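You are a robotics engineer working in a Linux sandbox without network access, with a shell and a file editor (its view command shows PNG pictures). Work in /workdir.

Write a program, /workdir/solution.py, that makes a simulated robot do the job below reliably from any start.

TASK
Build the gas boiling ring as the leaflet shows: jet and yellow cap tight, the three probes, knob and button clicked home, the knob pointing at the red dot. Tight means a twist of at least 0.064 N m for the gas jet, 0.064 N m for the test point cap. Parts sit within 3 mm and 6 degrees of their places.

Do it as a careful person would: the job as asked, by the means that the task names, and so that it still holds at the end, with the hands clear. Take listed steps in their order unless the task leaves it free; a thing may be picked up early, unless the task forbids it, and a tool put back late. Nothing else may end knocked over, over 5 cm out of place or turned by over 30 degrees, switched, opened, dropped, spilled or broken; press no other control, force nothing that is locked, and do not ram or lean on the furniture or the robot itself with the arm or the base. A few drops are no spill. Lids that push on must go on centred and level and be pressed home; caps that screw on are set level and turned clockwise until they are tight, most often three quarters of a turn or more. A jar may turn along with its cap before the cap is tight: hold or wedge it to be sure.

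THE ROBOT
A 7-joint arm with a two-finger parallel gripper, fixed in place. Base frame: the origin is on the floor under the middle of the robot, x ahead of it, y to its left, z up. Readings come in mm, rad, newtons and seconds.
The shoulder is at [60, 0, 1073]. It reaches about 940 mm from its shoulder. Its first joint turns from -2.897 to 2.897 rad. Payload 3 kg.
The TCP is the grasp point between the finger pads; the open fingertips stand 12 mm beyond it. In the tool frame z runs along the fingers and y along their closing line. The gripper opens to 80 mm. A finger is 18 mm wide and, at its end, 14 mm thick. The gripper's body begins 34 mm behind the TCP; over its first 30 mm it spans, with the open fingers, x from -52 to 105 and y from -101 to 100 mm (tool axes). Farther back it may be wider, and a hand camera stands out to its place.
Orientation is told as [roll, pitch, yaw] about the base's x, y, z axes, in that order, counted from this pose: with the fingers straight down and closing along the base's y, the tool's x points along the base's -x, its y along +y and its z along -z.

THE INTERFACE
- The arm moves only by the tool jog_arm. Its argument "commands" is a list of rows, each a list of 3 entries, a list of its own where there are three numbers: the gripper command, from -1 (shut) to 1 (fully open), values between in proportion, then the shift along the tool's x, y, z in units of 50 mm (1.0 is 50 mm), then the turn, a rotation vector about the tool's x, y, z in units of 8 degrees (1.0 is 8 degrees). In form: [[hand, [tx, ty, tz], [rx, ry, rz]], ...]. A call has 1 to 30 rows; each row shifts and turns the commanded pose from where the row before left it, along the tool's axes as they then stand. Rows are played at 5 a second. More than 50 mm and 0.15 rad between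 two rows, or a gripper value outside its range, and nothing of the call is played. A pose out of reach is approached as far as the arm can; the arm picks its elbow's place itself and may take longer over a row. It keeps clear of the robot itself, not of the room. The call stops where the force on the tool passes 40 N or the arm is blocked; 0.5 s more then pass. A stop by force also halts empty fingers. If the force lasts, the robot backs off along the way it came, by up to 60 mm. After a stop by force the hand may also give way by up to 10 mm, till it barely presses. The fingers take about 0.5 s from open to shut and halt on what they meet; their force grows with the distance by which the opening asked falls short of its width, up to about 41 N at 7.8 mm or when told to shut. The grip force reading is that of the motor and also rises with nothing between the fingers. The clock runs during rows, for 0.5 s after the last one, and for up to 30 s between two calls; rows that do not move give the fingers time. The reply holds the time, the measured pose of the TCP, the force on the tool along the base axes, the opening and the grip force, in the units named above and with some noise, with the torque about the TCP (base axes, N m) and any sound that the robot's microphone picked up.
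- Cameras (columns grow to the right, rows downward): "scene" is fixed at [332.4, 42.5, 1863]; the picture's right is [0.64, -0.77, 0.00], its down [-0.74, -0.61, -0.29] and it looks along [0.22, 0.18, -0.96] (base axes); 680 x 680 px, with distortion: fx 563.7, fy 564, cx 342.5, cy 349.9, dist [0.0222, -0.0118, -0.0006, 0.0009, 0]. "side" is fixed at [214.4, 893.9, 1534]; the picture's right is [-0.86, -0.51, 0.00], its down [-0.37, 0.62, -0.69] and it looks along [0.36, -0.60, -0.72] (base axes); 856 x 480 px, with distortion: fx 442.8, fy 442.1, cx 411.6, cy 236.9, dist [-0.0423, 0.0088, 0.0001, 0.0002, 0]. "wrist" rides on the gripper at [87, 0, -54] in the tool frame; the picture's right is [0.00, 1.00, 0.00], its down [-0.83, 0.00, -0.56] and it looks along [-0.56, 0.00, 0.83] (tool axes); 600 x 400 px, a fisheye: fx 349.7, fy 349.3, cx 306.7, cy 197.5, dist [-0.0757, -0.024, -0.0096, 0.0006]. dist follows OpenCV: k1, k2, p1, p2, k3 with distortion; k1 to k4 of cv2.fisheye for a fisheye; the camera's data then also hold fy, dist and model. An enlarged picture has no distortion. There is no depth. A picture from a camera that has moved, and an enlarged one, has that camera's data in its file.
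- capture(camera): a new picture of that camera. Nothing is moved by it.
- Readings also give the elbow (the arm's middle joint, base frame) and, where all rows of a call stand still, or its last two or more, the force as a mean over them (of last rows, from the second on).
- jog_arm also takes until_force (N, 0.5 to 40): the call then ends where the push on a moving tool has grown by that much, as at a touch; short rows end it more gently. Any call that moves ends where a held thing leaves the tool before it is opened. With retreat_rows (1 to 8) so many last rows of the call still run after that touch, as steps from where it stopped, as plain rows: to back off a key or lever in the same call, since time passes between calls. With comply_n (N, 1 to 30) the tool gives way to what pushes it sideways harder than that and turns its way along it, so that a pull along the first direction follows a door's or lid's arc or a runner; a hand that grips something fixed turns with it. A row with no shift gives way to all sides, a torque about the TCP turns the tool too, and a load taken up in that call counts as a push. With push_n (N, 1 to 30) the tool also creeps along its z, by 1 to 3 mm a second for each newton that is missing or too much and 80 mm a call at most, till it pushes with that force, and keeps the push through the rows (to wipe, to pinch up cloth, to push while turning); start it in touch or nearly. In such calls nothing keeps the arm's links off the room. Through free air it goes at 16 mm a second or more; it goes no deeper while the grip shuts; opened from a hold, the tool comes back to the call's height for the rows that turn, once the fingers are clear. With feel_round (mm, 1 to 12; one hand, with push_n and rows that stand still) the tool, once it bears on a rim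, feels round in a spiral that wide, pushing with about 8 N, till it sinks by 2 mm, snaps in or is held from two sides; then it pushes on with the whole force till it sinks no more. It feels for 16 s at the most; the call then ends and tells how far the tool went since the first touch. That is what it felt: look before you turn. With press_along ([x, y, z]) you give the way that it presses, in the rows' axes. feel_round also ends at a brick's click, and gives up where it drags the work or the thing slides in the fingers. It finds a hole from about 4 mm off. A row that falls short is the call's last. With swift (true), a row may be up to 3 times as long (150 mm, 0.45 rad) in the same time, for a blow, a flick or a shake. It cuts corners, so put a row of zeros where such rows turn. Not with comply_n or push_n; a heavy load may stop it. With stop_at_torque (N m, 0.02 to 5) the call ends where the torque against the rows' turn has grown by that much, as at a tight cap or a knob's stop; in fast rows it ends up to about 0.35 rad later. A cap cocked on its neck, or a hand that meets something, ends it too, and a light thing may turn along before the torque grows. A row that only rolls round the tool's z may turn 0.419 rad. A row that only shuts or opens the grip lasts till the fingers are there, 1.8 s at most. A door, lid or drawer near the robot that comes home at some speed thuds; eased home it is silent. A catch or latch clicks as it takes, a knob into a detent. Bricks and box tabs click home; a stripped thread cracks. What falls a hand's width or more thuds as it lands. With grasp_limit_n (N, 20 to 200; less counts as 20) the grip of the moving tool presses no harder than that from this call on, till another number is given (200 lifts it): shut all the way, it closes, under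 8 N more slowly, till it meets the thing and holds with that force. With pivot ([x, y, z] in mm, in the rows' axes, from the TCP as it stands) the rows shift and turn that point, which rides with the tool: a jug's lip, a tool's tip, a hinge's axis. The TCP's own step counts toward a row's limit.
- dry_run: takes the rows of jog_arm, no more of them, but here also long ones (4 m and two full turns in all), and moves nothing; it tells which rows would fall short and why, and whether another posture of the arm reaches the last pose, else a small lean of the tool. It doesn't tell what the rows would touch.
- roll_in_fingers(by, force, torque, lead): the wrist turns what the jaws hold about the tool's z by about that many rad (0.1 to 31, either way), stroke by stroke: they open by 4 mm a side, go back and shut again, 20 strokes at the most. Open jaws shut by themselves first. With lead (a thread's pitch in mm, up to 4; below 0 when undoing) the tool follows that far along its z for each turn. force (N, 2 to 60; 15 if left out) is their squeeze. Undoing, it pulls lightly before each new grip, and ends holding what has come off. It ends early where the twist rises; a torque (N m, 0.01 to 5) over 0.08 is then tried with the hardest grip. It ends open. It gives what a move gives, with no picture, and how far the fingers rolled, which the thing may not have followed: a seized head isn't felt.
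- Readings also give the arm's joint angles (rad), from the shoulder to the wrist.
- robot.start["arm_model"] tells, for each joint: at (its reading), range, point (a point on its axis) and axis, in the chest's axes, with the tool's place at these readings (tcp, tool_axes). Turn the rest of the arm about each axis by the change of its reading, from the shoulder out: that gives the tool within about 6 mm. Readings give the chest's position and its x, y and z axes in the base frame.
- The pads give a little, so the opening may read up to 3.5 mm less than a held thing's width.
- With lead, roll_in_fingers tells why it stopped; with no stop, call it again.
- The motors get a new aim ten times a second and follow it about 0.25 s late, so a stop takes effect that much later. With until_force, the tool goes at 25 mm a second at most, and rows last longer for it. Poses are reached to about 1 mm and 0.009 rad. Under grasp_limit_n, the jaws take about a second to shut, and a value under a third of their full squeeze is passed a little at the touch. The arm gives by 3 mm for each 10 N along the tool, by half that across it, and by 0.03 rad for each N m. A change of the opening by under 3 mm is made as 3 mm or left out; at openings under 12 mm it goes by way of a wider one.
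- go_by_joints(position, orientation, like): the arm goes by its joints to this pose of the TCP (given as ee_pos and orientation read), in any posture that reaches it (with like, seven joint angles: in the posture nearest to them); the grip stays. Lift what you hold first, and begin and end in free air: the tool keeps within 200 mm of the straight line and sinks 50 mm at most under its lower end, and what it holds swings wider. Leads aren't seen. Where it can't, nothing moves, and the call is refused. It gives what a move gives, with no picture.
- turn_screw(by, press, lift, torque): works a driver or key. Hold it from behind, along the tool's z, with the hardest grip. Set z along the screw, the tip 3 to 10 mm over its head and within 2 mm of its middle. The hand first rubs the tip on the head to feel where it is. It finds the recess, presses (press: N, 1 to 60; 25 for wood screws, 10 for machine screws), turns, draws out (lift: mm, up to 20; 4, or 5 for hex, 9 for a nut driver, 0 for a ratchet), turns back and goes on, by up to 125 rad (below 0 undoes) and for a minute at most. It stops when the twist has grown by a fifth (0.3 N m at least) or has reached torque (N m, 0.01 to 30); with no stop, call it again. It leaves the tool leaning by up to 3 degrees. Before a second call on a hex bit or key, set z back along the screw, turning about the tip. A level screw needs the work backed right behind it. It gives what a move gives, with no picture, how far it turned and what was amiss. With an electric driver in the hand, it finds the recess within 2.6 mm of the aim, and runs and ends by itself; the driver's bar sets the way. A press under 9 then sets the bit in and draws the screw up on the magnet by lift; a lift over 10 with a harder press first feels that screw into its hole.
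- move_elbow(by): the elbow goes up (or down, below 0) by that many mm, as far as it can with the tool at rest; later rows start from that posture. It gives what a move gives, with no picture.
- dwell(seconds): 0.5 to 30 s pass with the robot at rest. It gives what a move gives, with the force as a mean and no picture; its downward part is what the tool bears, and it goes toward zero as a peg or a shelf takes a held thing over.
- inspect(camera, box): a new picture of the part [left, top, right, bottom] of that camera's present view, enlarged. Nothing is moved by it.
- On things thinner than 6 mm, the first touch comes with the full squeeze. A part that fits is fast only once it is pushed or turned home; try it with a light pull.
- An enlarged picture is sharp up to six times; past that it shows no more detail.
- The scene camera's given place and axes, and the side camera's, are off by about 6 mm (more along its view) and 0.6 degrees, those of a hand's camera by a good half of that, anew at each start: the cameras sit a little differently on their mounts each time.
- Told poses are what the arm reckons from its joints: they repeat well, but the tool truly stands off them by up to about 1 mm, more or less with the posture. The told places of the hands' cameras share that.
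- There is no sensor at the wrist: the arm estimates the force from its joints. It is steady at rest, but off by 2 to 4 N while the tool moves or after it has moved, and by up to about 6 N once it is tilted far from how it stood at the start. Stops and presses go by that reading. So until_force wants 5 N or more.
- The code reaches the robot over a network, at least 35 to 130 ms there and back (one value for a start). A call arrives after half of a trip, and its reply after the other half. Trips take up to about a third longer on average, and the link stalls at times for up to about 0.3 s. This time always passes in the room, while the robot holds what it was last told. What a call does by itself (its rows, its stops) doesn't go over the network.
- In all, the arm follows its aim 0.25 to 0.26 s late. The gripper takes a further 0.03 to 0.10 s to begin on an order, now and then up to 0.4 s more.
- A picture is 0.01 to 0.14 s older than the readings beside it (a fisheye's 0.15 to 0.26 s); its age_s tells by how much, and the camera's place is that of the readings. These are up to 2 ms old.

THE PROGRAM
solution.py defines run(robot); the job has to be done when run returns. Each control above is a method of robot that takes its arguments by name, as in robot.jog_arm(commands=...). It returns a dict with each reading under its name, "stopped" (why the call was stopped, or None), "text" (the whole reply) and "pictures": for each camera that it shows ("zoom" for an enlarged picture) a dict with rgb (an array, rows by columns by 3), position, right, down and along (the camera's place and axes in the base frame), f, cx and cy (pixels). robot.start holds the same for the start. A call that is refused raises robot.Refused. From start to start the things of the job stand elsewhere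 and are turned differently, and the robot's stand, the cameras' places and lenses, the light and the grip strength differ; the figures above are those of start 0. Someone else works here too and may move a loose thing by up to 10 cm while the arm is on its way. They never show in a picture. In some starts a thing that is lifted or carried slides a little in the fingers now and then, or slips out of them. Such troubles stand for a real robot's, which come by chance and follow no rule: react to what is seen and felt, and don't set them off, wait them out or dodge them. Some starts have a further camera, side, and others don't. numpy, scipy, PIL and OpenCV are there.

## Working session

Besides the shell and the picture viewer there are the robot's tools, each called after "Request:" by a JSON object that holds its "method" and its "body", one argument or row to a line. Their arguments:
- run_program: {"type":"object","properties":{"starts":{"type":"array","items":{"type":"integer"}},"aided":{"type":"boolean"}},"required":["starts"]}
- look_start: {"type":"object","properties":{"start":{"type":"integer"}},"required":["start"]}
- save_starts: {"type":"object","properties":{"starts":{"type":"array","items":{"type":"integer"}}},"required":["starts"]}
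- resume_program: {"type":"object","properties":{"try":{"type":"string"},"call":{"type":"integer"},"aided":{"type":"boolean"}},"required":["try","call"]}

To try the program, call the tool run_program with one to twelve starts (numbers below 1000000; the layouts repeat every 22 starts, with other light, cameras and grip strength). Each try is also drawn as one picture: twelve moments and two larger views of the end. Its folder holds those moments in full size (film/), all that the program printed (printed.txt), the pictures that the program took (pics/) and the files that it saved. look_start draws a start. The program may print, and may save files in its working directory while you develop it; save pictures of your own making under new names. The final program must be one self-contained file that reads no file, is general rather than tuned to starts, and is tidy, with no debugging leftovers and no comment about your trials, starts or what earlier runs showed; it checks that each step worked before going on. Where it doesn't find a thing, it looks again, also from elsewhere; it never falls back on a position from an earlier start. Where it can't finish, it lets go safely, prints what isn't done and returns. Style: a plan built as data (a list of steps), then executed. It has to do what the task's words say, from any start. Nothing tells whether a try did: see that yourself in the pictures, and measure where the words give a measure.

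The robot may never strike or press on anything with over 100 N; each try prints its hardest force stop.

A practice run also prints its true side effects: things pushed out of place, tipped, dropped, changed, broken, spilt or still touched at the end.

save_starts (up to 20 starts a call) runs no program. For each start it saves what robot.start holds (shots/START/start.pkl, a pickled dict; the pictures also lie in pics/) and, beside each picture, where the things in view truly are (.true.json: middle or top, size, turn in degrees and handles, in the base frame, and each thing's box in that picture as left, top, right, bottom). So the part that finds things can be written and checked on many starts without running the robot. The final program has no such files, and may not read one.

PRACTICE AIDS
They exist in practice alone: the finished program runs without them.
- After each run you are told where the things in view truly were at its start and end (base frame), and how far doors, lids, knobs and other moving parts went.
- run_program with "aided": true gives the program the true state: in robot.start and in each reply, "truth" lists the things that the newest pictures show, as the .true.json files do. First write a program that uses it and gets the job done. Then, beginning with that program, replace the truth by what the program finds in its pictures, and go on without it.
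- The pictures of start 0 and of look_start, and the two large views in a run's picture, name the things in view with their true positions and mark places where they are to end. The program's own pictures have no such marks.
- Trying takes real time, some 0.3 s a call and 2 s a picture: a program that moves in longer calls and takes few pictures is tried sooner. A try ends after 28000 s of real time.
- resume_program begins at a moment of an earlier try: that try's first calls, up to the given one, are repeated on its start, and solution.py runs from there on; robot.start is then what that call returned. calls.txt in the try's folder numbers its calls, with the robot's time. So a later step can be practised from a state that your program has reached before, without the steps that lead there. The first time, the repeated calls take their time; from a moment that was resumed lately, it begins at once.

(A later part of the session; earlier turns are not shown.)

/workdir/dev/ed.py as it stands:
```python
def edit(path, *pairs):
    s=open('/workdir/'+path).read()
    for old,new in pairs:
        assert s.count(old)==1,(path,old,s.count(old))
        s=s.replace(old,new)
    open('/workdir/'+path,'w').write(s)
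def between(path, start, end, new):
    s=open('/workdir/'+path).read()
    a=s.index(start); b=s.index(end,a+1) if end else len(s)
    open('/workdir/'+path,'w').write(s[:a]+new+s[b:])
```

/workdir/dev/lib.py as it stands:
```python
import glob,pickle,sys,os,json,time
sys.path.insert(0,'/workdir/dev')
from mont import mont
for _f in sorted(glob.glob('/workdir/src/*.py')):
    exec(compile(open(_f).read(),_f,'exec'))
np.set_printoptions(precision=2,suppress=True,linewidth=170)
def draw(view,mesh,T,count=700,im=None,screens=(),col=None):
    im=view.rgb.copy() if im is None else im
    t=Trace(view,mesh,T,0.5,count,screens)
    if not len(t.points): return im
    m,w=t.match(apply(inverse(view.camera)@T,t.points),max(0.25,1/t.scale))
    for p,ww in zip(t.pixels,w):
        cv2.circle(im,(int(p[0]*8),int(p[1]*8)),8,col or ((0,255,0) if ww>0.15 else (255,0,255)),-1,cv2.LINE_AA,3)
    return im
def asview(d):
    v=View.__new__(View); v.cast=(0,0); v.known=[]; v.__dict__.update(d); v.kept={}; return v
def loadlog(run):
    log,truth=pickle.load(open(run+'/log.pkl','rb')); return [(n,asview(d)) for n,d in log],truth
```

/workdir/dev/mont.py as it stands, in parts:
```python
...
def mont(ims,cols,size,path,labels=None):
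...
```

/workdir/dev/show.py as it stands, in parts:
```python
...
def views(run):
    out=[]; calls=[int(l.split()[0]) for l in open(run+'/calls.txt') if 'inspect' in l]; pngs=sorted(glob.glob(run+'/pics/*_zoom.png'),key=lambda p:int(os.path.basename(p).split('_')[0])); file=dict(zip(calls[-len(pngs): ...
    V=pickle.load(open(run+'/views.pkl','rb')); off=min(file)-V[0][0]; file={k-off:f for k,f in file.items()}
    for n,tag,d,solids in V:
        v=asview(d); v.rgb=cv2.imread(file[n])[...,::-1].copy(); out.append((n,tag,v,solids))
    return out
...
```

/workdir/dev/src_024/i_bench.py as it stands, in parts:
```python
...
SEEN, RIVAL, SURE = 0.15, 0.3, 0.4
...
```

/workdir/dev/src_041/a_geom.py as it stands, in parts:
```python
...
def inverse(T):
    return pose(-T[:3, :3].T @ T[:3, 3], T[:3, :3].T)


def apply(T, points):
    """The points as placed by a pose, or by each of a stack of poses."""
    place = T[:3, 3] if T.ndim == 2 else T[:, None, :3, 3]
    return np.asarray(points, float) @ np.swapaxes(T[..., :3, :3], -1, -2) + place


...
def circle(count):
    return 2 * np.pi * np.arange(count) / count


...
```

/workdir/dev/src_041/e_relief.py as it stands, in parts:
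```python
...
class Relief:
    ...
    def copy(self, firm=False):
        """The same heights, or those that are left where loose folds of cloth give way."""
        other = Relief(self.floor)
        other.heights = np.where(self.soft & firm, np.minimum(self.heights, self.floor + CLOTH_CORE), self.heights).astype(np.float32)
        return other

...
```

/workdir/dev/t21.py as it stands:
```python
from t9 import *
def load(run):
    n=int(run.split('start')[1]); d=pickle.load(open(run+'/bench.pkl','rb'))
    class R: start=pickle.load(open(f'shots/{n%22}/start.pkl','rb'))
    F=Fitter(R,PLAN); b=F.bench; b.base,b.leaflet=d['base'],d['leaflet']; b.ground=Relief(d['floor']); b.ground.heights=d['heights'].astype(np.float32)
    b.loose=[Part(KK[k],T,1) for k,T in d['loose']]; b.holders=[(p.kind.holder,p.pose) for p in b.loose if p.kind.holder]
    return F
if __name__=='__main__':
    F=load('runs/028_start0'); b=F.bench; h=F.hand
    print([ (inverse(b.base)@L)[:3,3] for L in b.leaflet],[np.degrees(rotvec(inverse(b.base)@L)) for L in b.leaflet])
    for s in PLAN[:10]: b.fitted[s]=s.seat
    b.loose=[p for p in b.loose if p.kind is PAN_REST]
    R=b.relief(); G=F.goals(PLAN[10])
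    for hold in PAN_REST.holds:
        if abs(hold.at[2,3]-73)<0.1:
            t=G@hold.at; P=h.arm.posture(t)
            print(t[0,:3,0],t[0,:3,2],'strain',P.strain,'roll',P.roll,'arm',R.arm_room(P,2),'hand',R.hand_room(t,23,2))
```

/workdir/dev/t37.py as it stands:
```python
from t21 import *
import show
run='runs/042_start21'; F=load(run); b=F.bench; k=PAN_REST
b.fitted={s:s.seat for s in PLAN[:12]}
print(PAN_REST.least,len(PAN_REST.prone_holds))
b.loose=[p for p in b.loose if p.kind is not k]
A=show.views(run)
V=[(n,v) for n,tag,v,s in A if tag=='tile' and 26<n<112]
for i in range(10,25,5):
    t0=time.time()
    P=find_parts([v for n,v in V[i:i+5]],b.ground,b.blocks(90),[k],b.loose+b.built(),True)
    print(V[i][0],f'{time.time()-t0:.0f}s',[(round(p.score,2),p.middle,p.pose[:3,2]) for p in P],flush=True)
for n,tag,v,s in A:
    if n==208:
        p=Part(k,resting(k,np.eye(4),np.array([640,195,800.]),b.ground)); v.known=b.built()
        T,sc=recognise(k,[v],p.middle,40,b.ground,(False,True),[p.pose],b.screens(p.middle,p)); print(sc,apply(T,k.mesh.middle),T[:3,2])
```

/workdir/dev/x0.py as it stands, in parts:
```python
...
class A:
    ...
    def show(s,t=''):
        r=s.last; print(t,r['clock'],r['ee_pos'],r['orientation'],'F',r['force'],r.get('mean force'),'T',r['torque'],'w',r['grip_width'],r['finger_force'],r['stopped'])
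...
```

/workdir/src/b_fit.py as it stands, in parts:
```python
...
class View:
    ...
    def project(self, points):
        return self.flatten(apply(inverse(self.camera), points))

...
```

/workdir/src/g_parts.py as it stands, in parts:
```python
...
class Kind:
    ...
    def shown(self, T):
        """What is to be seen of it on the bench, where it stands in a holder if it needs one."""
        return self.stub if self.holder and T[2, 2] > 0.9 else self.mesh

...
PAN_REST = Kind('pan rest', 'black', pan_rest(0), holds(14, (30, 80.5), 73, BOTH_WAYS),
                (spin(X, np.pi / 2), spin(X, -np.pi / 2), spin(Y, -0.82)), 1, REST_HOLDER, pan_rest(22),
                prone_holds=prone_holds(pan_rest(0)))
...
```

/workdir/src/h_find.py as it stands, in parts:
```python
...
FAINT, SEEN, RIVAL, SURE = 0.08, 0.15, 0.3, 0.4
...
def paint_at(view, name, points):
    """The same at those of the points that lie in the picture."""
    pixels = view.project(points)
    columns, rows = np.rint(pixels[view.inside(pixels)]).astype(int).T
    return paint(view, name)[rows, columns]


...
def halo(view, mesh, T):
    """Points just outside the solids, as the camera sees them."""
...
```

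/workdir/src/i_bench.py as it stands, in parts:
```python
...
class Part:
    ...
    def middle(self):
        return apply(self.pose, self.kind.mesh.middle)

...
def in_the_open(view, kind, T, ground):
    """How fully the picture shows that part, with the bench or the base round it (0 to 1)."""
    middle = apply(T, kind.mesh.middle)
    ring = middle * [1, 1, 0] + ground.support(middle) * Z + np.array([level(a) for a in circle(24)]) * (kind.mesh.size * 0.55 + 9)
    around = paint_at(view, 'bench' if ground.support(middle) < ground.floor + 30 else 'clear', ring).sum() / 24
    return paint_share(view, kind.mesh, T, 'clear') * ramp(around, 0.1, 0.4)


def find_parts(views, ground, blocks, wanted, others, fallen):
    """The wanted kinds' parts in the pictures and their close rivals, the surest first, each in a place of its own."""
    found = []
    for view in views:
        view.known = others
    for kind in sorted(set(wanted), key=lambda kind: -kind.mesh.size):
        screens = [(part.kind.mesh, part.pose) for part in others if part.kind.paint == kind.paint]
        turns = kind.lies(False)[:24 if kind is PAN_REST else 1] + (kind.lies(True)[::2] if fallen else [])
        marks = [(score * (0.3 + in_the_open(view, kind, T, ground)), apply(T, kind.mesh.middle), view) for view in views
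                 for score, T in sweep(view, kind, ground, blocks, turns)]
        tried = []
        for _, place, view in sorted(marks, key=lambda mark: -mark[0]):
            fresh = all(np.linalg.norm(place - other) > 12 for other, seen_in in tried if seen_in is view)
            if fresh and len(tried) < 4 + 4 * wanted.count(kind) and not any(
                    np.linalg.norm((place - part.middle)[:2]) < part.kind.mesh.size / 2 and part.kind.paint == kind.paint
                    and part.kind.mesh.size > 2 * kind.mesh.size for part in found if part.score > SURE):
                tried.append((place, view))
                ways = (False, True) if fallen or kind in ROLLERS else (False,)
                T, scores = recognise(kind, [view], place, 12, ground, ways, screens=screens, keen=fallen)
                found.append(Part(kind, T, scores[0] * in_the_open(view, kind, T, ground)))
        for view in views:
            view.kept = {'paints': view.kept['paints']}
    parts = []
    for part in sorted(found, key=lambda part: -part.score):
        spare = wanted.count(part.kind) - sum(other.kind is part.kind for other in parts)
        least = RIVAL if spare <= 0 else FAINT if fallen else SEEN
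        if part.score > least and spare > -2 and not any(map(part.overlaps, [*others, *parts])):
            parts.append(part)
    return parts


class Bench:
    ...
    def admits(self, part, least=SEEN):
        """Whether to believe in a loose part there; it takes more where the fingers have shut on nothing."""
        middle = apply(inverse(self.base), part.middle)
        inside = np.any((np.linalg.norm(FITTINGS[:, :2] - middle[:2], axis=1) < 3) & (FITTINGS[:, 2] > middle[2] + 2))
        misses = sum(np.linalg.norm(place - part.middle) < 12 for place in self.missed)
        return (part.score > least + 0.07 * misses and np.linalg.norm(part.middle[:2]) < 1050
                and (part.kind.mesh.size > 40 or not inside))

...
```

```bash
cd /workdir && cat > /tmp/e.py <<'E'
import sys; sys.path.insert(0,'/workdir/dev')
from ed import *
edit('src/i_bench.py',("""def find_parts(views""","""def promise(view, kind, T, ground):
    \"\"\"How far a rough match deserves a closer look; a black part's does not if all round it is black, too.\"\"\"
    spill = paint_at(view, 'black', halo(view, kind.shown(T), T)).sum() / 24 * (kind.paint == 'black')
    return (0.3 + in_the_open(view, kind, T, ground)) * (1 - spill) ** 2


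def find_parts(views"""),
("(score * (0.3 + in_the_open(view, kind, T, ground)), apply","(score * promise(view, kind, T, ground), apply"),
("len(tried) < 4 + 4 * wanted.count(kind) and","len(tried) < 4 * (1 + fallen + wanted.count(kind)) and"),
("least = RIVAL if spare <= 0 else FAINT if fallen else SEEN","least = FAINT if fallen else RIVAL if spare <= 0 else SEEN"))
E
python /tmp/e.py && time python dev/t37.py; ls dev/*.py | tr '\n' ' '; head -30 dev/t34.py
```

```text
9.739999999999998 2082
56 69s [(np.float64(0.44), array([679.83, -29.46, 753.39]), array([0.64, 0.72, 0.26])), (np.float64(0.18), array([686.14,   6.52, 775.57]), array([ 0.79, -0.01, -0.61])), (np.float64(0.12), array([616.25, -26.27, 788.12]), array([ 0.15, -0.17,  0.97]))]
71 68s [(np.float64(0.47), array([681.88, -29.64, 752.91]), array([0.63, 0.72, 0.27])), (np.float64(0.38), array([516.76, 131.81, 837.24]), array([-1.  ,  0.06,  0.03])), (np.float64(0.17), array([398.79, 264.33, 768.14]), array([-0.2 , -0.94,  0.28]))]
86 72s [(np.float64(0.64), array([580.7 , 367.28, 784.72]), array([-0.99,  0.09,  0.04])), (np.float64(0.48), array([681.87, -37.47, 774.37]), array([0.6 , 0.79, 0.08])), (np.float64(0.12), array([548.15, 243.28, 862.02]), array([-0.14, -0.21,  0.97]))]
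[0.1] [678.47 151.26 837.75] [-0.15  0.4   0.9 ]
dev/build.py dev/collect.py dev/colours.py dev/crop.py dev/e1.py dev/e2.py dev/e3.py dev/e4.py dev/e5.py dev/e6.py dev/e7.py dev/e8.py dev/ed.py dev/first.py dev/fitbase.py dev/fitfing.py dev/fithand.py dev/fitparts.py dev/gauges.py dev/ground.py dev/lib.py dev/mkp.py dev/mont.py dev/near.py dev/p.py dev/pfit.py dev/res.py dev/show.py dev/showlog.py dev/t1.py dev/t10.py dev/t11.py dev/t12.py dev/t13.py dev/t14.py dev/t15.py dev/t16.py dev/t17.py dev/t18.py dev/t19.py dev/t2.py dev/t20.py dev/t21.py dev/t22.py dev/t23.py dev/t24.py dev/t25.py dev/t26.py dev/t27.py dev/t28.py dev/t29.py dev/t3.py dev/t30.py dev/t31.py dev/t32.py dev/t33.py dev/t34.py dev/t35.py dev/t36.py dev/t37.py dev/t38.py dev/t4.py dev/t5.py dev/t6.py dev/t7.py dev/t8.py dev/t9.py dev/trace.py dev/x0.py dev/x1.py # regression: single-view recognition from the logged pose, on doubtful views
from t21 import *
import show,re
for run in sys.argv[1:]:
    F=load(run); b=F.bench; b.holders=[(m,spot(*T[:3,3],heading(T[:,0]))) for m,T in b.holders]
    sc={int(m[1]):float(m[2]) for m in re.finditer(r'\[(\d+)\]   refine .*? True ([\d.]+)',open(run+'/trace.txt').read())}
    for n,tag,v,s in show.views(run):
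        if tag!='refine' or not 0<sc.get(n,0)<0.45: continue
        k=KK[s[0][0]]; p=Part(k,s[0][1],0.5); t0=time.time()
        scr=[e for e in b.screens(p.middle,p) if e[0] in (REST_HOLDER,PROBE_HOLDER)]
        T,ss=recognise(k,[v],p.middle,20,b.ground,(False,True),[p.pose],scr)
        d=apply(T,k.mesh.middle)-p.middle; a=np.degrees(angle_between(T[:3,2],p.pose[:3,2]))
        print(run[5:],n,k.name,f'{sc[n]:.2f}->{ss[0]:.2f} {time.time()-t0:.0f}s',d,f'{a:.0f}','<<<<' if np.linalg.norm(d)>4 or a>10 else '',flush=True)
real	3m39.227s
user	6m2.096s
sys	0m0.260s
```

```bash
cd /workdir && cat > dev/t39.py <<'E'
from t21 import *
import show
run='runs/042_start21'; F=load(run); b=F.bench; k=PAN_REST
V=[(n,v) for n,tag,v,s in show.views(run) if tag=='tile' and 26<n<112][20:25]
ims=[]
for n,v in V:
    im=v.rgb.copy()
    for p in ([580.7,367.28,784.72],[681.87,-37.47,774.37]):
        x,y=v.project(np.array(p)); cv2.circle(im,(int(x),int(y)),22,(255,0,255),2)
    ims.append(im)
mont(ims,3,520,'v/a.png',[str(n) for n,v in V])
E
python dev/t39.py
```

```text
(no output)
```

View /workdir/v/a.png

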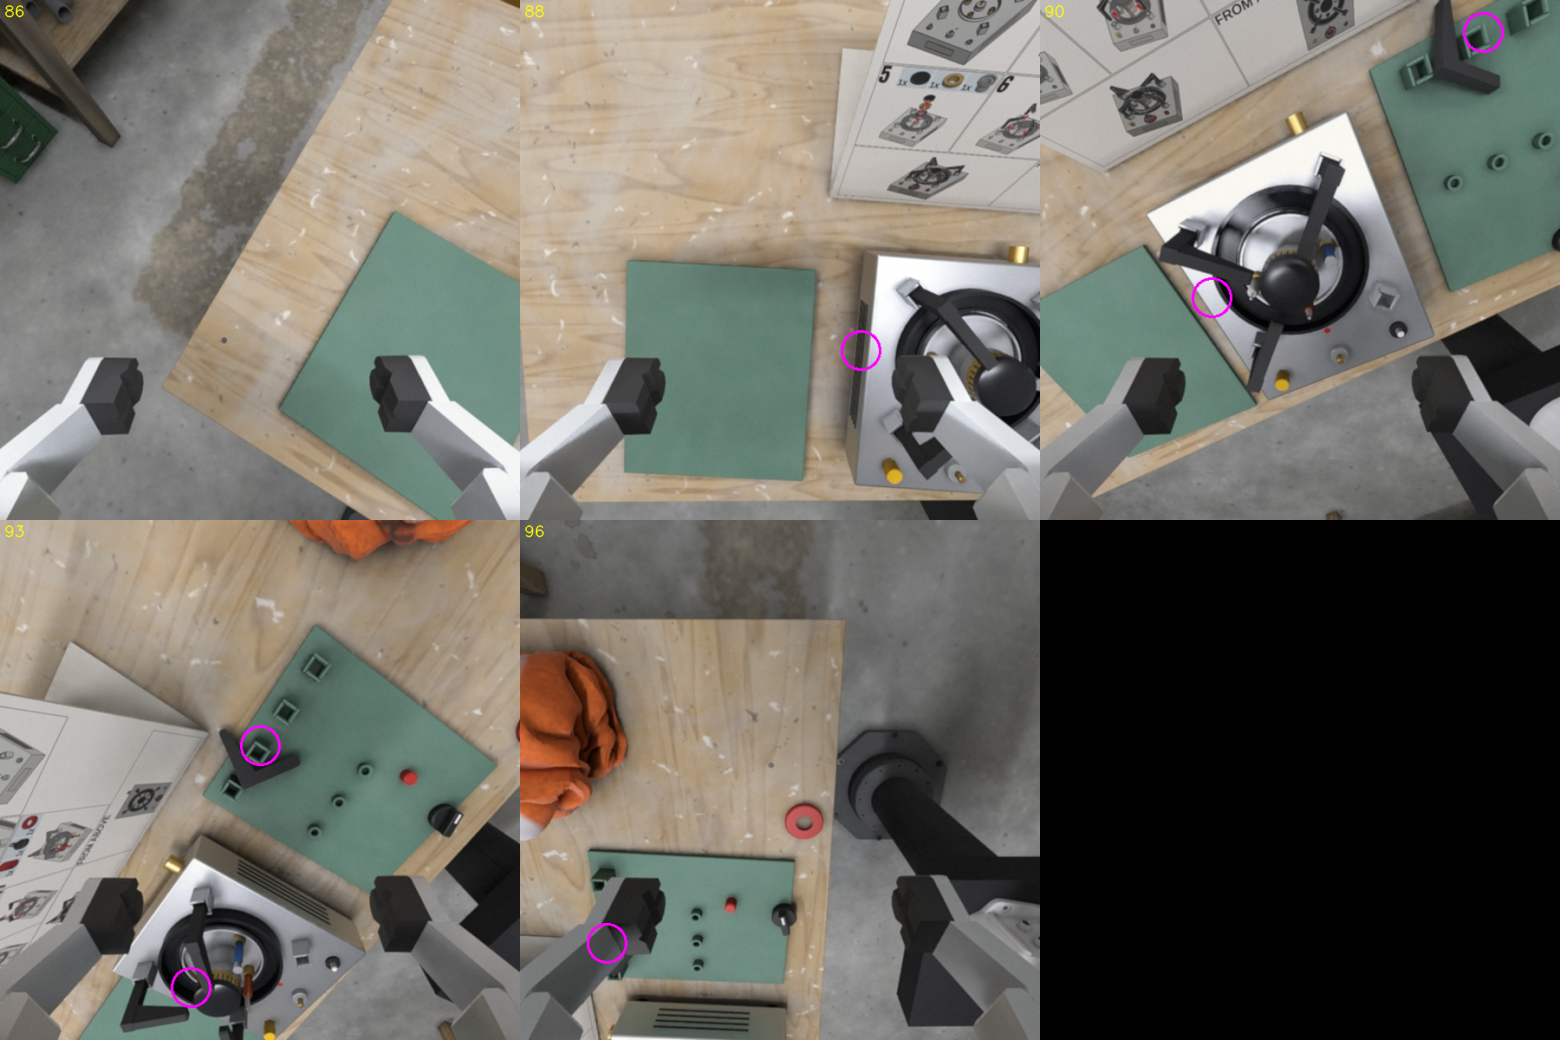

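```bash
cd /workdir && cat src/c_shapes.py | cut -c1-170 && python - <<'E'
import sys; sys.path.insert(0,'dev')
from t21 import *
F=load('runs/042_start21'); print(apply(inverse(F.bench.base),np.array([580.7,367.28,784.72])))
E
```

```text
# ---------------------------------------------------------------- the shapes of the hand and the things

def spot(x, y, z=0.0, turn=0.0):
    return pose((x, y, z), (0, 0, turn))


def finger(at):
    pad = [(-8.8, -5.5), (8.8, -5.5), (8.8, 9.7), (5.4, 11.7), (-5.4, 11.7), (-8.8, 9.7)]
    flat = at @ spin(X, np.pi / 2)
    return [prism(pad, -9.4, 0, flat), prism(pad, -14.4, -9.4, flat),
            prism(oblong((-10.7, 10.7), (20.5, 25.6)), -27.5, -5.9, at, oblong((-9, 9), (8.2, 16))),
            block((-10.7, 10.7), (12, 26), (-36, -27.5), at)]


@functools.cache
def fingers(gap):
    return Mesh(*finger(spot(0, gap / 2)), *finger(spot(0, -gap / 2, 0, np.pi)))


PALM = Mesh(prism(oblong((-31, 31), (-104, 102)), -98, -34, top=oblong((-18, 18), (-101, 100))),
            block((-53, -29), (-18, 18), (-92, -42)),
            block((-15, 15), (-15, 15), (-30, 0), pose((87, 0, -54), -0.59 * Y)),
            prism(oblong((30, 55), (-6, 6)), -108, -68, top=oblong((80, 105), (-6, 6))),
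            block((-40, 40), (-96, 100), (-148, -100)), peg(47, -200, -98, sides=12)).cloud(9.0)
FINGERTIPS = Mesh(block((-9, 9), (-14, 14), (-6, 12))).cloud(2.0)
PALM_FACE = Mesh(block((-53, 18), (-101, 100), (-36, -34)))
JOINT = 62 * np.array([[np.cos(a) * np.sin(b), np.sin(a) * np.sin(b), -np.cos(b)]
                       for a in circle(8) for b in (0.3, 0.9, 1.5)])

BENCH_HEIGHT, PLATE, MAT, CLOTH, CLOTH_CORE = 740.0, 70.7, 8.0, 90.0, 38.0
PROBE_SEATS = {'left': (-44, 0), 'front': (0, -44), 'right': (44, 0)}
CORNERS = [spot(*112 * level(a)[:2], 0, a) for a in np.pi / 4 + circle(4)]
TEST_POINT, SPINDLE, STEM, RED_DOT = (-80, -137), (0, -137), (80, -137), (0, -101)

BASE = Mesh(
    block((-119, 119), (-167.1, 119), (-60, -1.8)),
    lathe([(54.9, 0), (60, 0), (60, 4), (57.6, 7.9), (54.9, 7.9)], 48),
    peg(15, 0, 12.1, 1.2), peg(3.85, 12.1, 20.8, 0.9, 16),
    *[lathe([(5, 0), (8.5, 0), (8.5, 12), (6.4, 12), (5, 10.6)], 24, spot(*at)) for at in PROBE_SEATS.values()],
    *[lathe([(10.5, 0), (16, 0), (16, 25.9), (12.3, 25.9), (10.5, 23.9)], 4, pose(at[:3, 3])) for at in CORNERS],
    peg(3.85, -1, 0.3, 0, 24, spot(*RED_DOT)),
    peg(12.05, 0, 8.45, 1.2, 32, spot(*SPINDLE)), peg(3.95, 8.45, 17.8, 0, 16, spot(*SPINDLE)),
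    peg(9, 0, 4.8, 0, 6, spot(*TEST_POINT, 0, np.pi / 6)), peg(3.87, 4.8, 13.75, 0.9, 16, spot(*TEST_POINT)),
    peg(10.9, 0, 3.8, 0, 32, spot(*STEM)), peg(4, 3.8, 11.65, 0, 16, spot(*STEM)))
FITTINGS = np.vstack([BASE.cloud(3.0), [(*at, 12) for at in PROBE_SEATS.values()]])
PLATE_TOP = Mesh(block((-120, 120), (-168, 120), (-2, 0)), block((60, 90), (120, 140), (-40, -20)))
LEAFLET = Mesh(block((-211, 211), (0, 2), (0, 299), spin(X, -0.54)))
PROBE_HOLDER = Mesh(peg(9, 0, 11.5, sides=12))
REST_HOLDER = Mesh(block((-12, 12), (-12, 12), (0, 22)))
[-118.31   -9.63  -25.85]
```

```bash
cd /workdir && cat > /tmp/e.py <<'E'
import sys; sys.path.insert(0,'/workdir/dev')
from ed import *
edit('src/i_bench.py',("""        misses = sum(np.linalg""","""        walled = middle[2] < -8 and np.all(np.abs(middle[:2] - (0, -24)) < (122, 146))
        misses = sum(np.linalg"""),
("""                and (part.kind.mesh.size > 40 or not inside))""","""                and not walled and (part.kind.mesh.size > 40 or not inside))"""))
E
python /tmp/e.py && python dev/build.py dev/trace.py && rm -rf dev/src_043 && cp -r src dev/src_043 && cat dev/sum.sh
```

```text
2385 lines
#!/bin/bash
# short digest of the traces of a run number
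for d in runs/$1_start*; do echo "== $d $(grep -c 'STEP.*True' $d/trace.txt) steps, $(grep STEP $d/trace.txt | tail -1 | cut -d' ' -f2-)"; grep -E "HITCH|HALT|Error|False|feel_round|thud|crack|find_parts|MOVED" $d/trace.txt | grep -vE "MOVED.*\[ ?-?[0-4]\. +-?[0-4]\. +-?[0-4]\.\]|RECOVERED" | cut -c1-${3:-130} | head -${2:-25}; done
```

Request:
{"method": "run_program", "body": {
  "starts": [21,32,23,26],
  "aided": false
}}

```text
start 21: the program ran to its end; ended at 1315 s after 620 calls; force stops 0; side effects: none; picture: runs/043_start21/film.png
truly, at the start (base frame, mm): gas boiling ring middle [566.0, 250.0, 788.0], turned -94.0 degrees; spill ring middle [587.0, 557.0, 757.0], turned -93.0 degrees; burner body middle [363.0, 598.0, 766.0], turned 115.0 degrees; flame ring middle [436.0, 566.0, 757.0], turned -93.0 degrees; burner cap middle [390.0, 476.0, 756.0], turned -5.0 degrees; pan rest middle [654.0, 33.0, 787.0], turned -4.0 degrees; pan rest middle [649.0, -27.0, 787.0], turned -4.0 degrees; pan rest middle [645.0, -86.0, 787.0], turned -4.0 degrees; pan rest middle [641.0, -146.0, 787.0], turned -4.0 degrees; knob bezel middle [378.0, -236.0, 744.0], turned 78.0 degrees; gas jet middle [478.0, -216.0, 747.0], turned 150.0 degrees; igniter middle [551.0, -19.0, 774.0], turned -94.0 degrees; thermocouple middle [547.0, -74.0, 776.0], turned -94.0 degrees; pilot burner middle [555.0, 35.0, 773.0], turned -94.0 degrees; gas knob middle [407.0, -72.0, 762.0], turned -169.0 degrees; spark button middle [491.0, -95.0, 756.0], turned -94.0 degrees
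truly, at the end (base frame, mm): gas boiling ring middle [567.0, 250.0, 788.0], turned -94.0 degrees; spill ring middle [582.0, 249.0, 819.0], turned 7.0 degrees; burner body middle [582.0, 248.0, 832.0], turned -20.0 degrees; flame ring middle [583.0, 248.0, 856.0], turned -171.0 degrees; burner cap middle [583.0, 249.0, 868.0], turned -94.0 degrees; pan rest middle [640.0, 299.0, 849.0], turned 41.0 degrees; pan rest middle [632.0, 189.0, 849.0], turned -49.0 degrees; pan rest middle [531.0, 307.0, 849.0], turned 131.0 degrees; pan rest middle [523.0, 198.0, 849.0], turned -139.0 degrees; knob bezel middle [445.0, 260.0, 814.0], turned 45.0 degrees; gas jet middle [582.0, 248.0, 832.0], turned 105.0 degrees; igniter middle [585.0, 292.0, 837.0], turned 173.0 degrees; thermocouple middle [538.0, 252.0, 838.0], turned -18.0 degrees; pilot burner middle [578.0, 204.0, 835.0], turned 18.0 degrees; gas knob middle [445.0, 259.0, 833.0], turned -95.0 degrees; spark button middle [439.0, 179.0, 822.0], turned 13.0 degrees
pan rest 3: the arm was stopped: stopped in row 5: the held thing left the tool; the commanded pose is now the measured one
pan rest 4: the arm was stopped: stopped in row 5: the held thing left the tool; the commanded pose is now the measured one
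pan rest 4: the pan rest stays 3.2 mm over its seat
The boiling ring is built.

start 32: the program ran to its end; ended at 1057 s after 525 calls; force stops 0; side effects: none; picture: runs/043_start32/film.png
truly, at the start (base frame, mm): gas boiling ring middle [560.0, 231.0, 788.0], turned -92.0 degrees; spill ring middle [597.0, 545.0, 757.0], turned -90.0 degrees; burner body middle [497.0, 773.0, 762.0], turned 17.0 degrees; flame ring middle [424.0, 533.0, 757.0], turned 50.0 degrees; burner cap middle [416.0, 408.0, 754.0], turned -158.0 degrees; pan rest middle [668.0, 18.0, 787.0], turned -4.0 degrees; pan rest middle [664.0, -42.0, 787.0], turned -4.0 degrees; pan rest middle [659.0, -102.0, 787.0], turned -4.0 degrees; pan rest middle [655.0, -162.0, 787.0], turned -4.0 degrees; knob bezel middle [461.0, 40.0, 752.0], turned -13.0 degrees; gas jet middle [536.0, -165.0, 755.0], turned 84.0 degrees; igniter middle [566.0, -35.0, 774.0], turned -94.0 degrees; thermocouple middle [561.0, -90.0, 776.0], turned -94.0 degrees; pilot burner middle [570.0, 20.0, 773.0], turned -94.0 degrees; gas knob middle [398.0, -35.0, 758.0], turned 95.0 degrees; spark button middle [505.0, -110.0, 756.0], turned -94.0 degrees
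truly, at the end (base frame, mm): gas boiling ring middle [559.0, 230.0, 788.0], turned -92.0 degrees; spill ring middle [573.0, 229.0, 819.0], turned -51.0 degrees; burner body middle [574.0, 230.0, 832.0], turned -173.0 degrees; flame ring middle [573.0, 229.0, 856.0], turned 71.0 degrees; burner cap middle [574.0, 229.0, 868.0], turned -146.0 degrees; pan rest middle [627.0, 173.0, 849.0], turned -47.0 degrees; pan rest middle [631.0, 282.0, 849.0], turned 43.0 degrees; pan rest middle [522.0, 287.0, 849.0], turned 133.0 degrees; pan rest middle [517.0, 178.0, 849.0], turned -137.0 degrees; knob bezel middle [437.0, 235.0, 814.0], turned -147.0 degrees; gas jet middle [574.0, 230.0, 832.0], turned -166.0 degrees; igniter middle [576.0, 274.0, 837.0], turned -175.0 degrees; thermocouple middle [530.0, 232.0, 838.0], turned 177.0 degrees; pilot burner middle [573.0, 186.0, 835.0], turned 31.0 degrees; gas knob middle [438.0, 235.0, 833.0], turned -94.0 degrees; spark button middle [434.0, 156.0, 822.0], turned -113.0 degrees
The boiling ring is built.

start 23: the program ran to its end; ended at 1104 s after 537 calls; force stops 0; side effects: none; picture: runs/043_start23/film.png
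truly, at the start (base frame, mm): gas boiling ring middle [526.0, 307.0, 788.0], turned -85.0 degrees; spill ring middle [597.0, 595.0, 757.0], turned -90.0 degrees; burner body middle [365.0, 634.0, 762.0], turned -164.0 degrees; flame ring middle [445.0, 595.0, 757.0], turned -90.0 degrees; burner cap middle [408.0, 501.0, 756.0], turned 6.0 degrees; pan rest middle [633.0, 68.0, 787.0], turned 0.0 degrees; pan rest middle [632.0, 8.0, 787.0], turned 0.0 degrees; pan rest middle [632.0, -52.0, 787.0], turned 0.0 degrees; pan rest middle [632.0, -112.0, 787.0], turned 0.0 degrees; knob bezel middle [442.0, 37.0, 752.0], turned 56.0 degrees; gas jet middle [575.0, -195.0, 747.0], turned -24.0 degrees; igniter middle [534.0, 9.0, 774.0], turned -90.0 degrees; thermocouple middle [534.0, -46.0, 776.0], turned -90.0 degrees; pilot burner middle [534.0, 64.0, 773.0], turned -90.0 degrees; gas knob middle [375.0, -46.0, 760.0], turned 108.0 degrees; spark button middle [479.0, -71.0, 756.0], turned -90.0 degrees
truly, at the end (base frame, mm): gas boiling ring middle [525.0, 307.0, 788.0], turned -85.0 degrees; spill ring middle [540.0, 309.0, 819.0], turned 158.0 degrees; burner body middle [540.0, 308.0, 832.0], turned -103.0 degrees; flame ring middle [540.0, 307.0, 856.0], turned -93.0 degrees; burner cap middle [541.0, 307.0, 868.0], turned -23.0 degrees; pan rest middle [600.0, 259.0, 849.0], turned -40.0 degrees; pan rest middle [590.0, 368.0, 849.0], turned 50.0 degrees; pan rest middle [481.0, 358.0, 849.0], turned 140.0 degrees; pan rest middle [491.0, 249.0, 849.0], turned -130.0 degrees; knob bezel middle [403.0, 296.0, 814.0], turned 87.0 degrees; gas jet middle [540.0, 308.0, 832.0], turned -14.0 degrees; igniter middle [536.0, 352.0, 837.0], turned 180.0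 degrees; thermocouple middle [496.0, 304.0, 838.0], turned -177.0 degrees; pilot burner middle [544.0, 264.0, 835.0], turned 27.0 degrees; gas knob middle [404.0, 296.0, 833.0], turned -86.0 degrees; spark button middle [411.0, 216.0, 822.0], turned -153.0 degrees
The boiling ring is built.

start 26: the program ran to its end; ended at 1160 s after 547 calls; force stops 0; side effects: none; picture: runs/043_start26/film.png
truly, at the start (base frame, mm): gas boiling ring middle [611.0, 148.0, 788.0], turned 94.0 degrees; spill ring middle [628.0, 448.0, 757.0], turned -97.0 degrees; burner body middle [524.0, 609.0, 766.0], turned 6.0 degrees; flame ring middle [439.0, 477.0, 757.0], turned 92.0 degrees; burner cap middle [463.0, 396.0, 756.0], turned -96.0 degrees; pan rest middle [682.0, -69.0, 787.0], turned -4.0 degrees; pan rest middle [678.0, -129.0, 787.0], turned -4.0 degrees; pan rest middle [673.0, -189.0, 787.0], turned -4.0 degrees; pan rest middle [669.0, -249.0, 787.0], turned -4.0 degrees; knob bezel middle [532.0, -348.0, 744.0], turned -127.0 degrees; gas jet middle [571.0, -236.0, 758.0], turned -94.0 degrees; igniter middle [580.0, -122.0, 774.0], turned -94.0 degrees; thermocouple middle [575.0, -176.0, 776.0], turned -94.0 degrees; pilot burner middle [584.0, -67.0, 773.0], turned -94.0 degrees; gas knob middle [468.0, -170.0, 762.0], turned -163.0 degrees; spark button middle [536.0, -218.0, 756.0], turned 145.0 degrees
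truly, at the end (base frame, mm): gas boiling ring middle [614.0, 146.0, 788.0], turned 92.0 degrees; spill ring middle [598.0, 146.0, 819.0], turned -117.0 degrees; burner body middle [599.0, 146.0, 832.0], turned -16.0 degrees; flame ring middle [599.0, 146.0, 856.0], turned 66.0 degrees; burner cap middle [599.0, 146.0, 868.0], turned -59.0 degrees; pan rest middle [542.0, 198.0, 849.0], turned 137.0 degrees; pan rest middle [546.0, 89.0, 849.0], turned -133.0 degrees; pan rest middle [656.0, 92.0, 849.0], turned -43.0 degrees; pan rest middle [652.0, 202.0, 849.0], turned 47.0 degrees; knob bezel middle [735.0, 151.0, 814.0], turned 68.0 degrees; gas jet middle [599.0, 145.0, 832.0], turned -12.0 degrees; igniter middle [601.0, 101.0, 837.0], turned -27.0 degrees; thermocouple middle [643.0, 147.0, 838.0], turned 175.0 degrees; pilot burner middle [597.0, 189.0, 835.0], turned 9.0 degrees; gas knob middle [736.0, 150.0, 833.0], turned 91.0 degrees; spark button middle [733.0, 230.0, 822.0], turned 114.0 degrees
test point cap: the test point cap is no longer where it was seen
spill ring: the arm was stopped: stopped in row 11: the held thing left the tool; the commanded pose is now the measured one
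The boiling ring is built.
```

```bash
cd /workdir && ls runs/043_start26 && cat runs/043_start26/printed.txt | cut -c1-200 | head; dev/sum.sh 043 14 150
```

```text
bench.pkl
calls.txt
film
film.png
pics
printed.txt
solution.py
trace.txt
views.pkl
test point cap: the test point cap is no longer where it was seen
spill ring: the arm was stopped: stopped in row 11: the held thing left the tool; the commanded pose is now the measured one
The boiling ring is built.
== runs/043_start21 16 steps, STEP spark button True clock 1306 real 1411
[25] find_parts 75s wanted 16 found 16
[37]   HALT [580.  158.6 809.9] [0. 0. 1.]
[79]     jog_arm {'push_n': 8, 'feel_round': 4} [581.0, 248.8, 839.5] F [-0.4, 1.0, 0.2] w 16.1 ['stopped in row 12: it sank and bears again, or is he
[119]     jog_arm {'push_n': 8, 'feel_round': 4} [450.9, 339.3, 833.0] F [-0.2, -2.0, -0.6] w 16.9 ['stopped in row 12: it sank and bears again, or is
[157]     jog_arm {'push_n': 8, 'feel_round': 5} [582.8, 289.7, 846.2] F [-1.8, -0.7, -0.7] w 11.0 ['stopped in row 12: it sank and bears again, or is
[188]     jog_arm {'push_n': 8, 'feel_round': 5} [536.9, 251.3, 845.1] F [-1.1, 2.2, 1.0] w 11.0 ['stopped in row 12: it sank and bears again, or is h
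[218]     jog_arm {'push_n': 8, 'feel_round': 5} [577.5, 203.6, 844.7] F [-0.8, 0.3, -1.8] w 11.0 ['stopped in row 12: it sank and bears again, or is 
[404] HITCH the arm was stopped: stopped in row 5: the held thing left the tool; the commanded pose is now the measured one
[451] HITCH the arm was stopped: stopped in row 5: the held thing left the tool; the commanded pose is now the measured one
[479]     jog_arm {'push_n': 8, 'feel_round': 8} [679.3, -86.4, 789.2] F [-1.5, 1.1, 1.1] w 13.7 ['stopped in row 12: it sank and bears again, or is h
[484] HITCH the pan rest stays 3.2 mm over its seat
[610]     jog_arm {'push_n': 8, 'feel_round': 4} [437.6, 178.6, 830.1] F [-2.2, 0.5, 3.2] w 16.3 ['heard: snap', 'stopped in row 12: it sank and bears
== runs/043_start23 16 steps, STEP spark button True clock 1097 real 1578
[26] find_parts 73s wanted 16 found 16
[38]   HALT [525.5 396.6 810.5] [0. 0. 1.]
== runs/043_start26 16 steps, STEP spark button True clock 1154 real 1248
[22] find_parts 71s wanted 16 found 17
[30]   refine gas jet False 0.31 at [455.5 206.  749.7] tilt 102
[73]   refine test point cap False 0.55 at [ 465.1 -234.1  755.6] tilt 2
[75]   refine test point cap False 0.55 at [ 465.1 -234.1  755.6] tilt 2
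[75] HITCH the test point cap is no longer where it was seen
[79]   refine test point cap False 0.55 at [ 465.1 -234.1  755.6] tilt 2
[81] find_parts 4s wanted 1 found 1
[217] HITCH the arm was stopped: stopped in row 11: the held thing left the tool; the commanded pose is now the measured one
[221]   refine spill ring False 0.00 at [625.3 233.5 819.3] tilt 0
[223] find_parts 23s wanted 1 found 2
[227]   refine spill ring False 0.14 at [446.9 761.2 789.4] tilt 151
== runs/043_start32 16 steps, STEP spark button True clock 1050 real 1159
[26] find_parts 75s wanted 16 found 16
[33]   HALT [554.1 310.7 819.4] [0. 1. 0.]
[146]     jog_arm {'push_n': 8, 'feel_round': 5} [576.5, 273.8, 851.4] F [0.7, -0.8, 0.2] w 10.8 ['stopped in row 12: it sank and bears again, or is h
```

View /workdir/runs/043_start26/film.png

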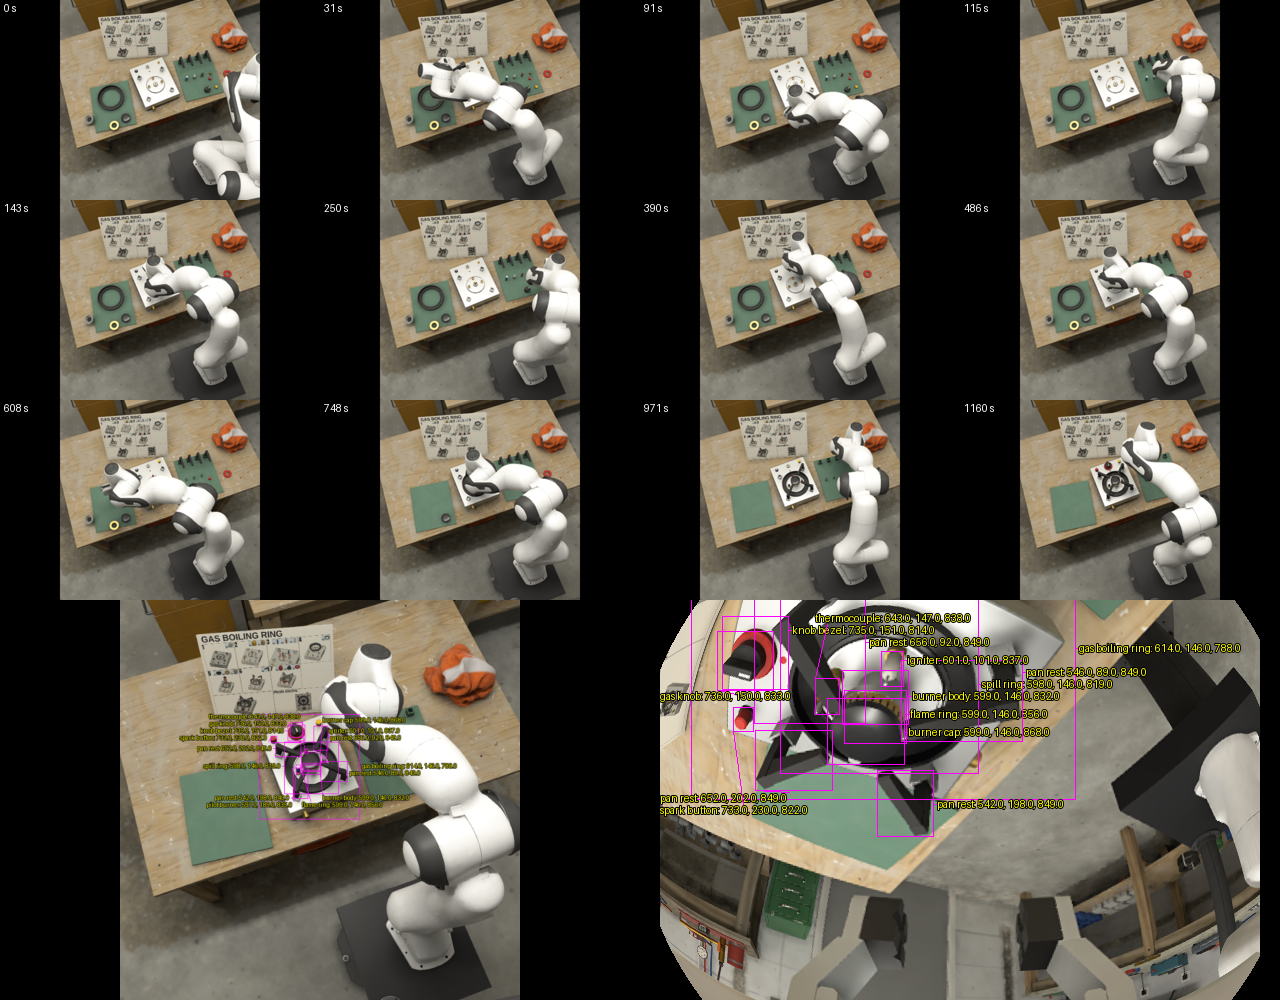

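```bash
cd /workdir && sed -n '/^\[21[0-9]\]/,/^\[26[0-9]\]/p' runs/043_start26/trace.txt | cut -c1-150 | head -40; grep -E "roll_in" runs/043_start26/trace.txt | cut -c1-260
```

```text
[214]   lower 0.4 [0.2 0.7] F [0.6, -1.7, 1.6]
[215]   grasp 2.5/4.2 skew 0.0 [  0.8 -84.5  22.4]
[217]     jog_arm {} [543.2, 253.5, 899.0] F [-0.4, -0.2, 1.0] w 0.0 ['stopped in row 11: the held thing left the tool']
[217] HITCH the arm was stopped: stopped in row 11: the held thing left the tool; the commanded pose is now the measured one
[219]   RECOVERED False
[219]   REVIEWED ['spill ring', 'burner body', 'flame ring']
[221]   refine spill ring False 0.00 at [625.3 233.5 819.3] tilt 0
[223] find_parts 23s wanted 1 found 2
[223]       spill ring 0.35 at [647.1 357.7 755.5] tilt 1
[223]       spill ring 0.14 at [446.9 761.2 789.4] tilt 151
[225]   refine spill ring True 0.55 at [646.3 356.  757.2] tilt 0
[227]   refine spill ring False 0.14 at [446.9 761.2 789.4] tilt 151
[230]   refine spill ring True 0.49 at [646.1 356.3 756.9] tilt 0
[230]   plan cost 1.3 at [ -0.  -84.3  22.5] hold lean 0 tool x [ 0.2 -1.   0. ] z [ 0. -0. -1.]
[233]   refine spill ring True 0.49 at [646.2 356.5 757.7] tilt 0
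[233]   plan cost 1.4 at [42.2 73.  22.5] hold lean 0 tool x [ 0.1 -1.  -0. ] z [-0.  0. -1.]
[236]   refine spill ring True 0.50 at [646.1 356.8 757.9] tilt 0
[236]   plan cost 1.4 at [42.1 73.  22.5] hold lean 0 tool x [ 0.2 -1.  -0. ] z [-0.  0. -1.]
[239]   refine spill ring True 0.48 at [646.1 356.8 757.8] tilt 0
[239]   plan cost 1.3 at [42.2 73.  22.5] hold lean 0 tool x [ 0.2 -1.  -0. ] z [-0.  0. -1.]
[244]   lower -0.6 [0.4 0.4] F [0.0, -0.2, 0.4]
[245]   grasp 4.0/4.2 skew 0.0 [  0.5 -84.   21.8]
[248]   gauge [ 4.7 -0.   2.6] [-1.4 -0.   0. ] 0.15 0.50 n46 at [596.  143.4 877.3] tilt 1
[248]      base 0.34 [ 3.  -2.1 -0.3]
[254]   lower -0.8 [-0.1  0.1] F [-0.5, -0.3, -0.2]
[255]   gauge [0.  0.1 0.2] [-0.2 -0.   0. ] 0.45 0.45 n46 at [598.3 145.6 831.4] tilt 0
[255]      base 0.45 [-0.1  0.2  0.1]
[259]     jog_arm {'until_force': 7.0} [514.4, 147.8, 833.1] F [1.1, -1.3, 2.8] w 4.0 ['stopped in row 4: touch']
[259]   lower 2.3 [0.8 0.2] F [1.1, -1.3, 2.8]
[259]   offered [ 0.2 -0.9  0.5]
[262]      base 0.42 [ 0.4 -0.3  0.4]
[64]     roll_in_fingers {} [595.4, 147.4, 838.2] F [0.1, -0.1, 1.3] w 24.5 ['stopped: the twist at the wrist rose to the torque asked for']
[65]     roll_in_fingers {} [595.2, 147.4, 838.1] F [-1.3, -1.0, 0.9] w 24.5 ['stopped: the twist at the wrist rose to the torque asked for']
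[115]     roll_in_fingers {} [738.0, 75.5, 831.1] F [-0.1, -0.1, 0.9] w 28.1 ['stopped: the twist at the wrist rose to the torque asked for']
[116]     roll_in_fingers {} [738.0, 75.4, 831.2] F [-0.5, 0.2, 2.3] w 28.1 ['stopped: the twist at the wrist rose to the torque asked for']
```

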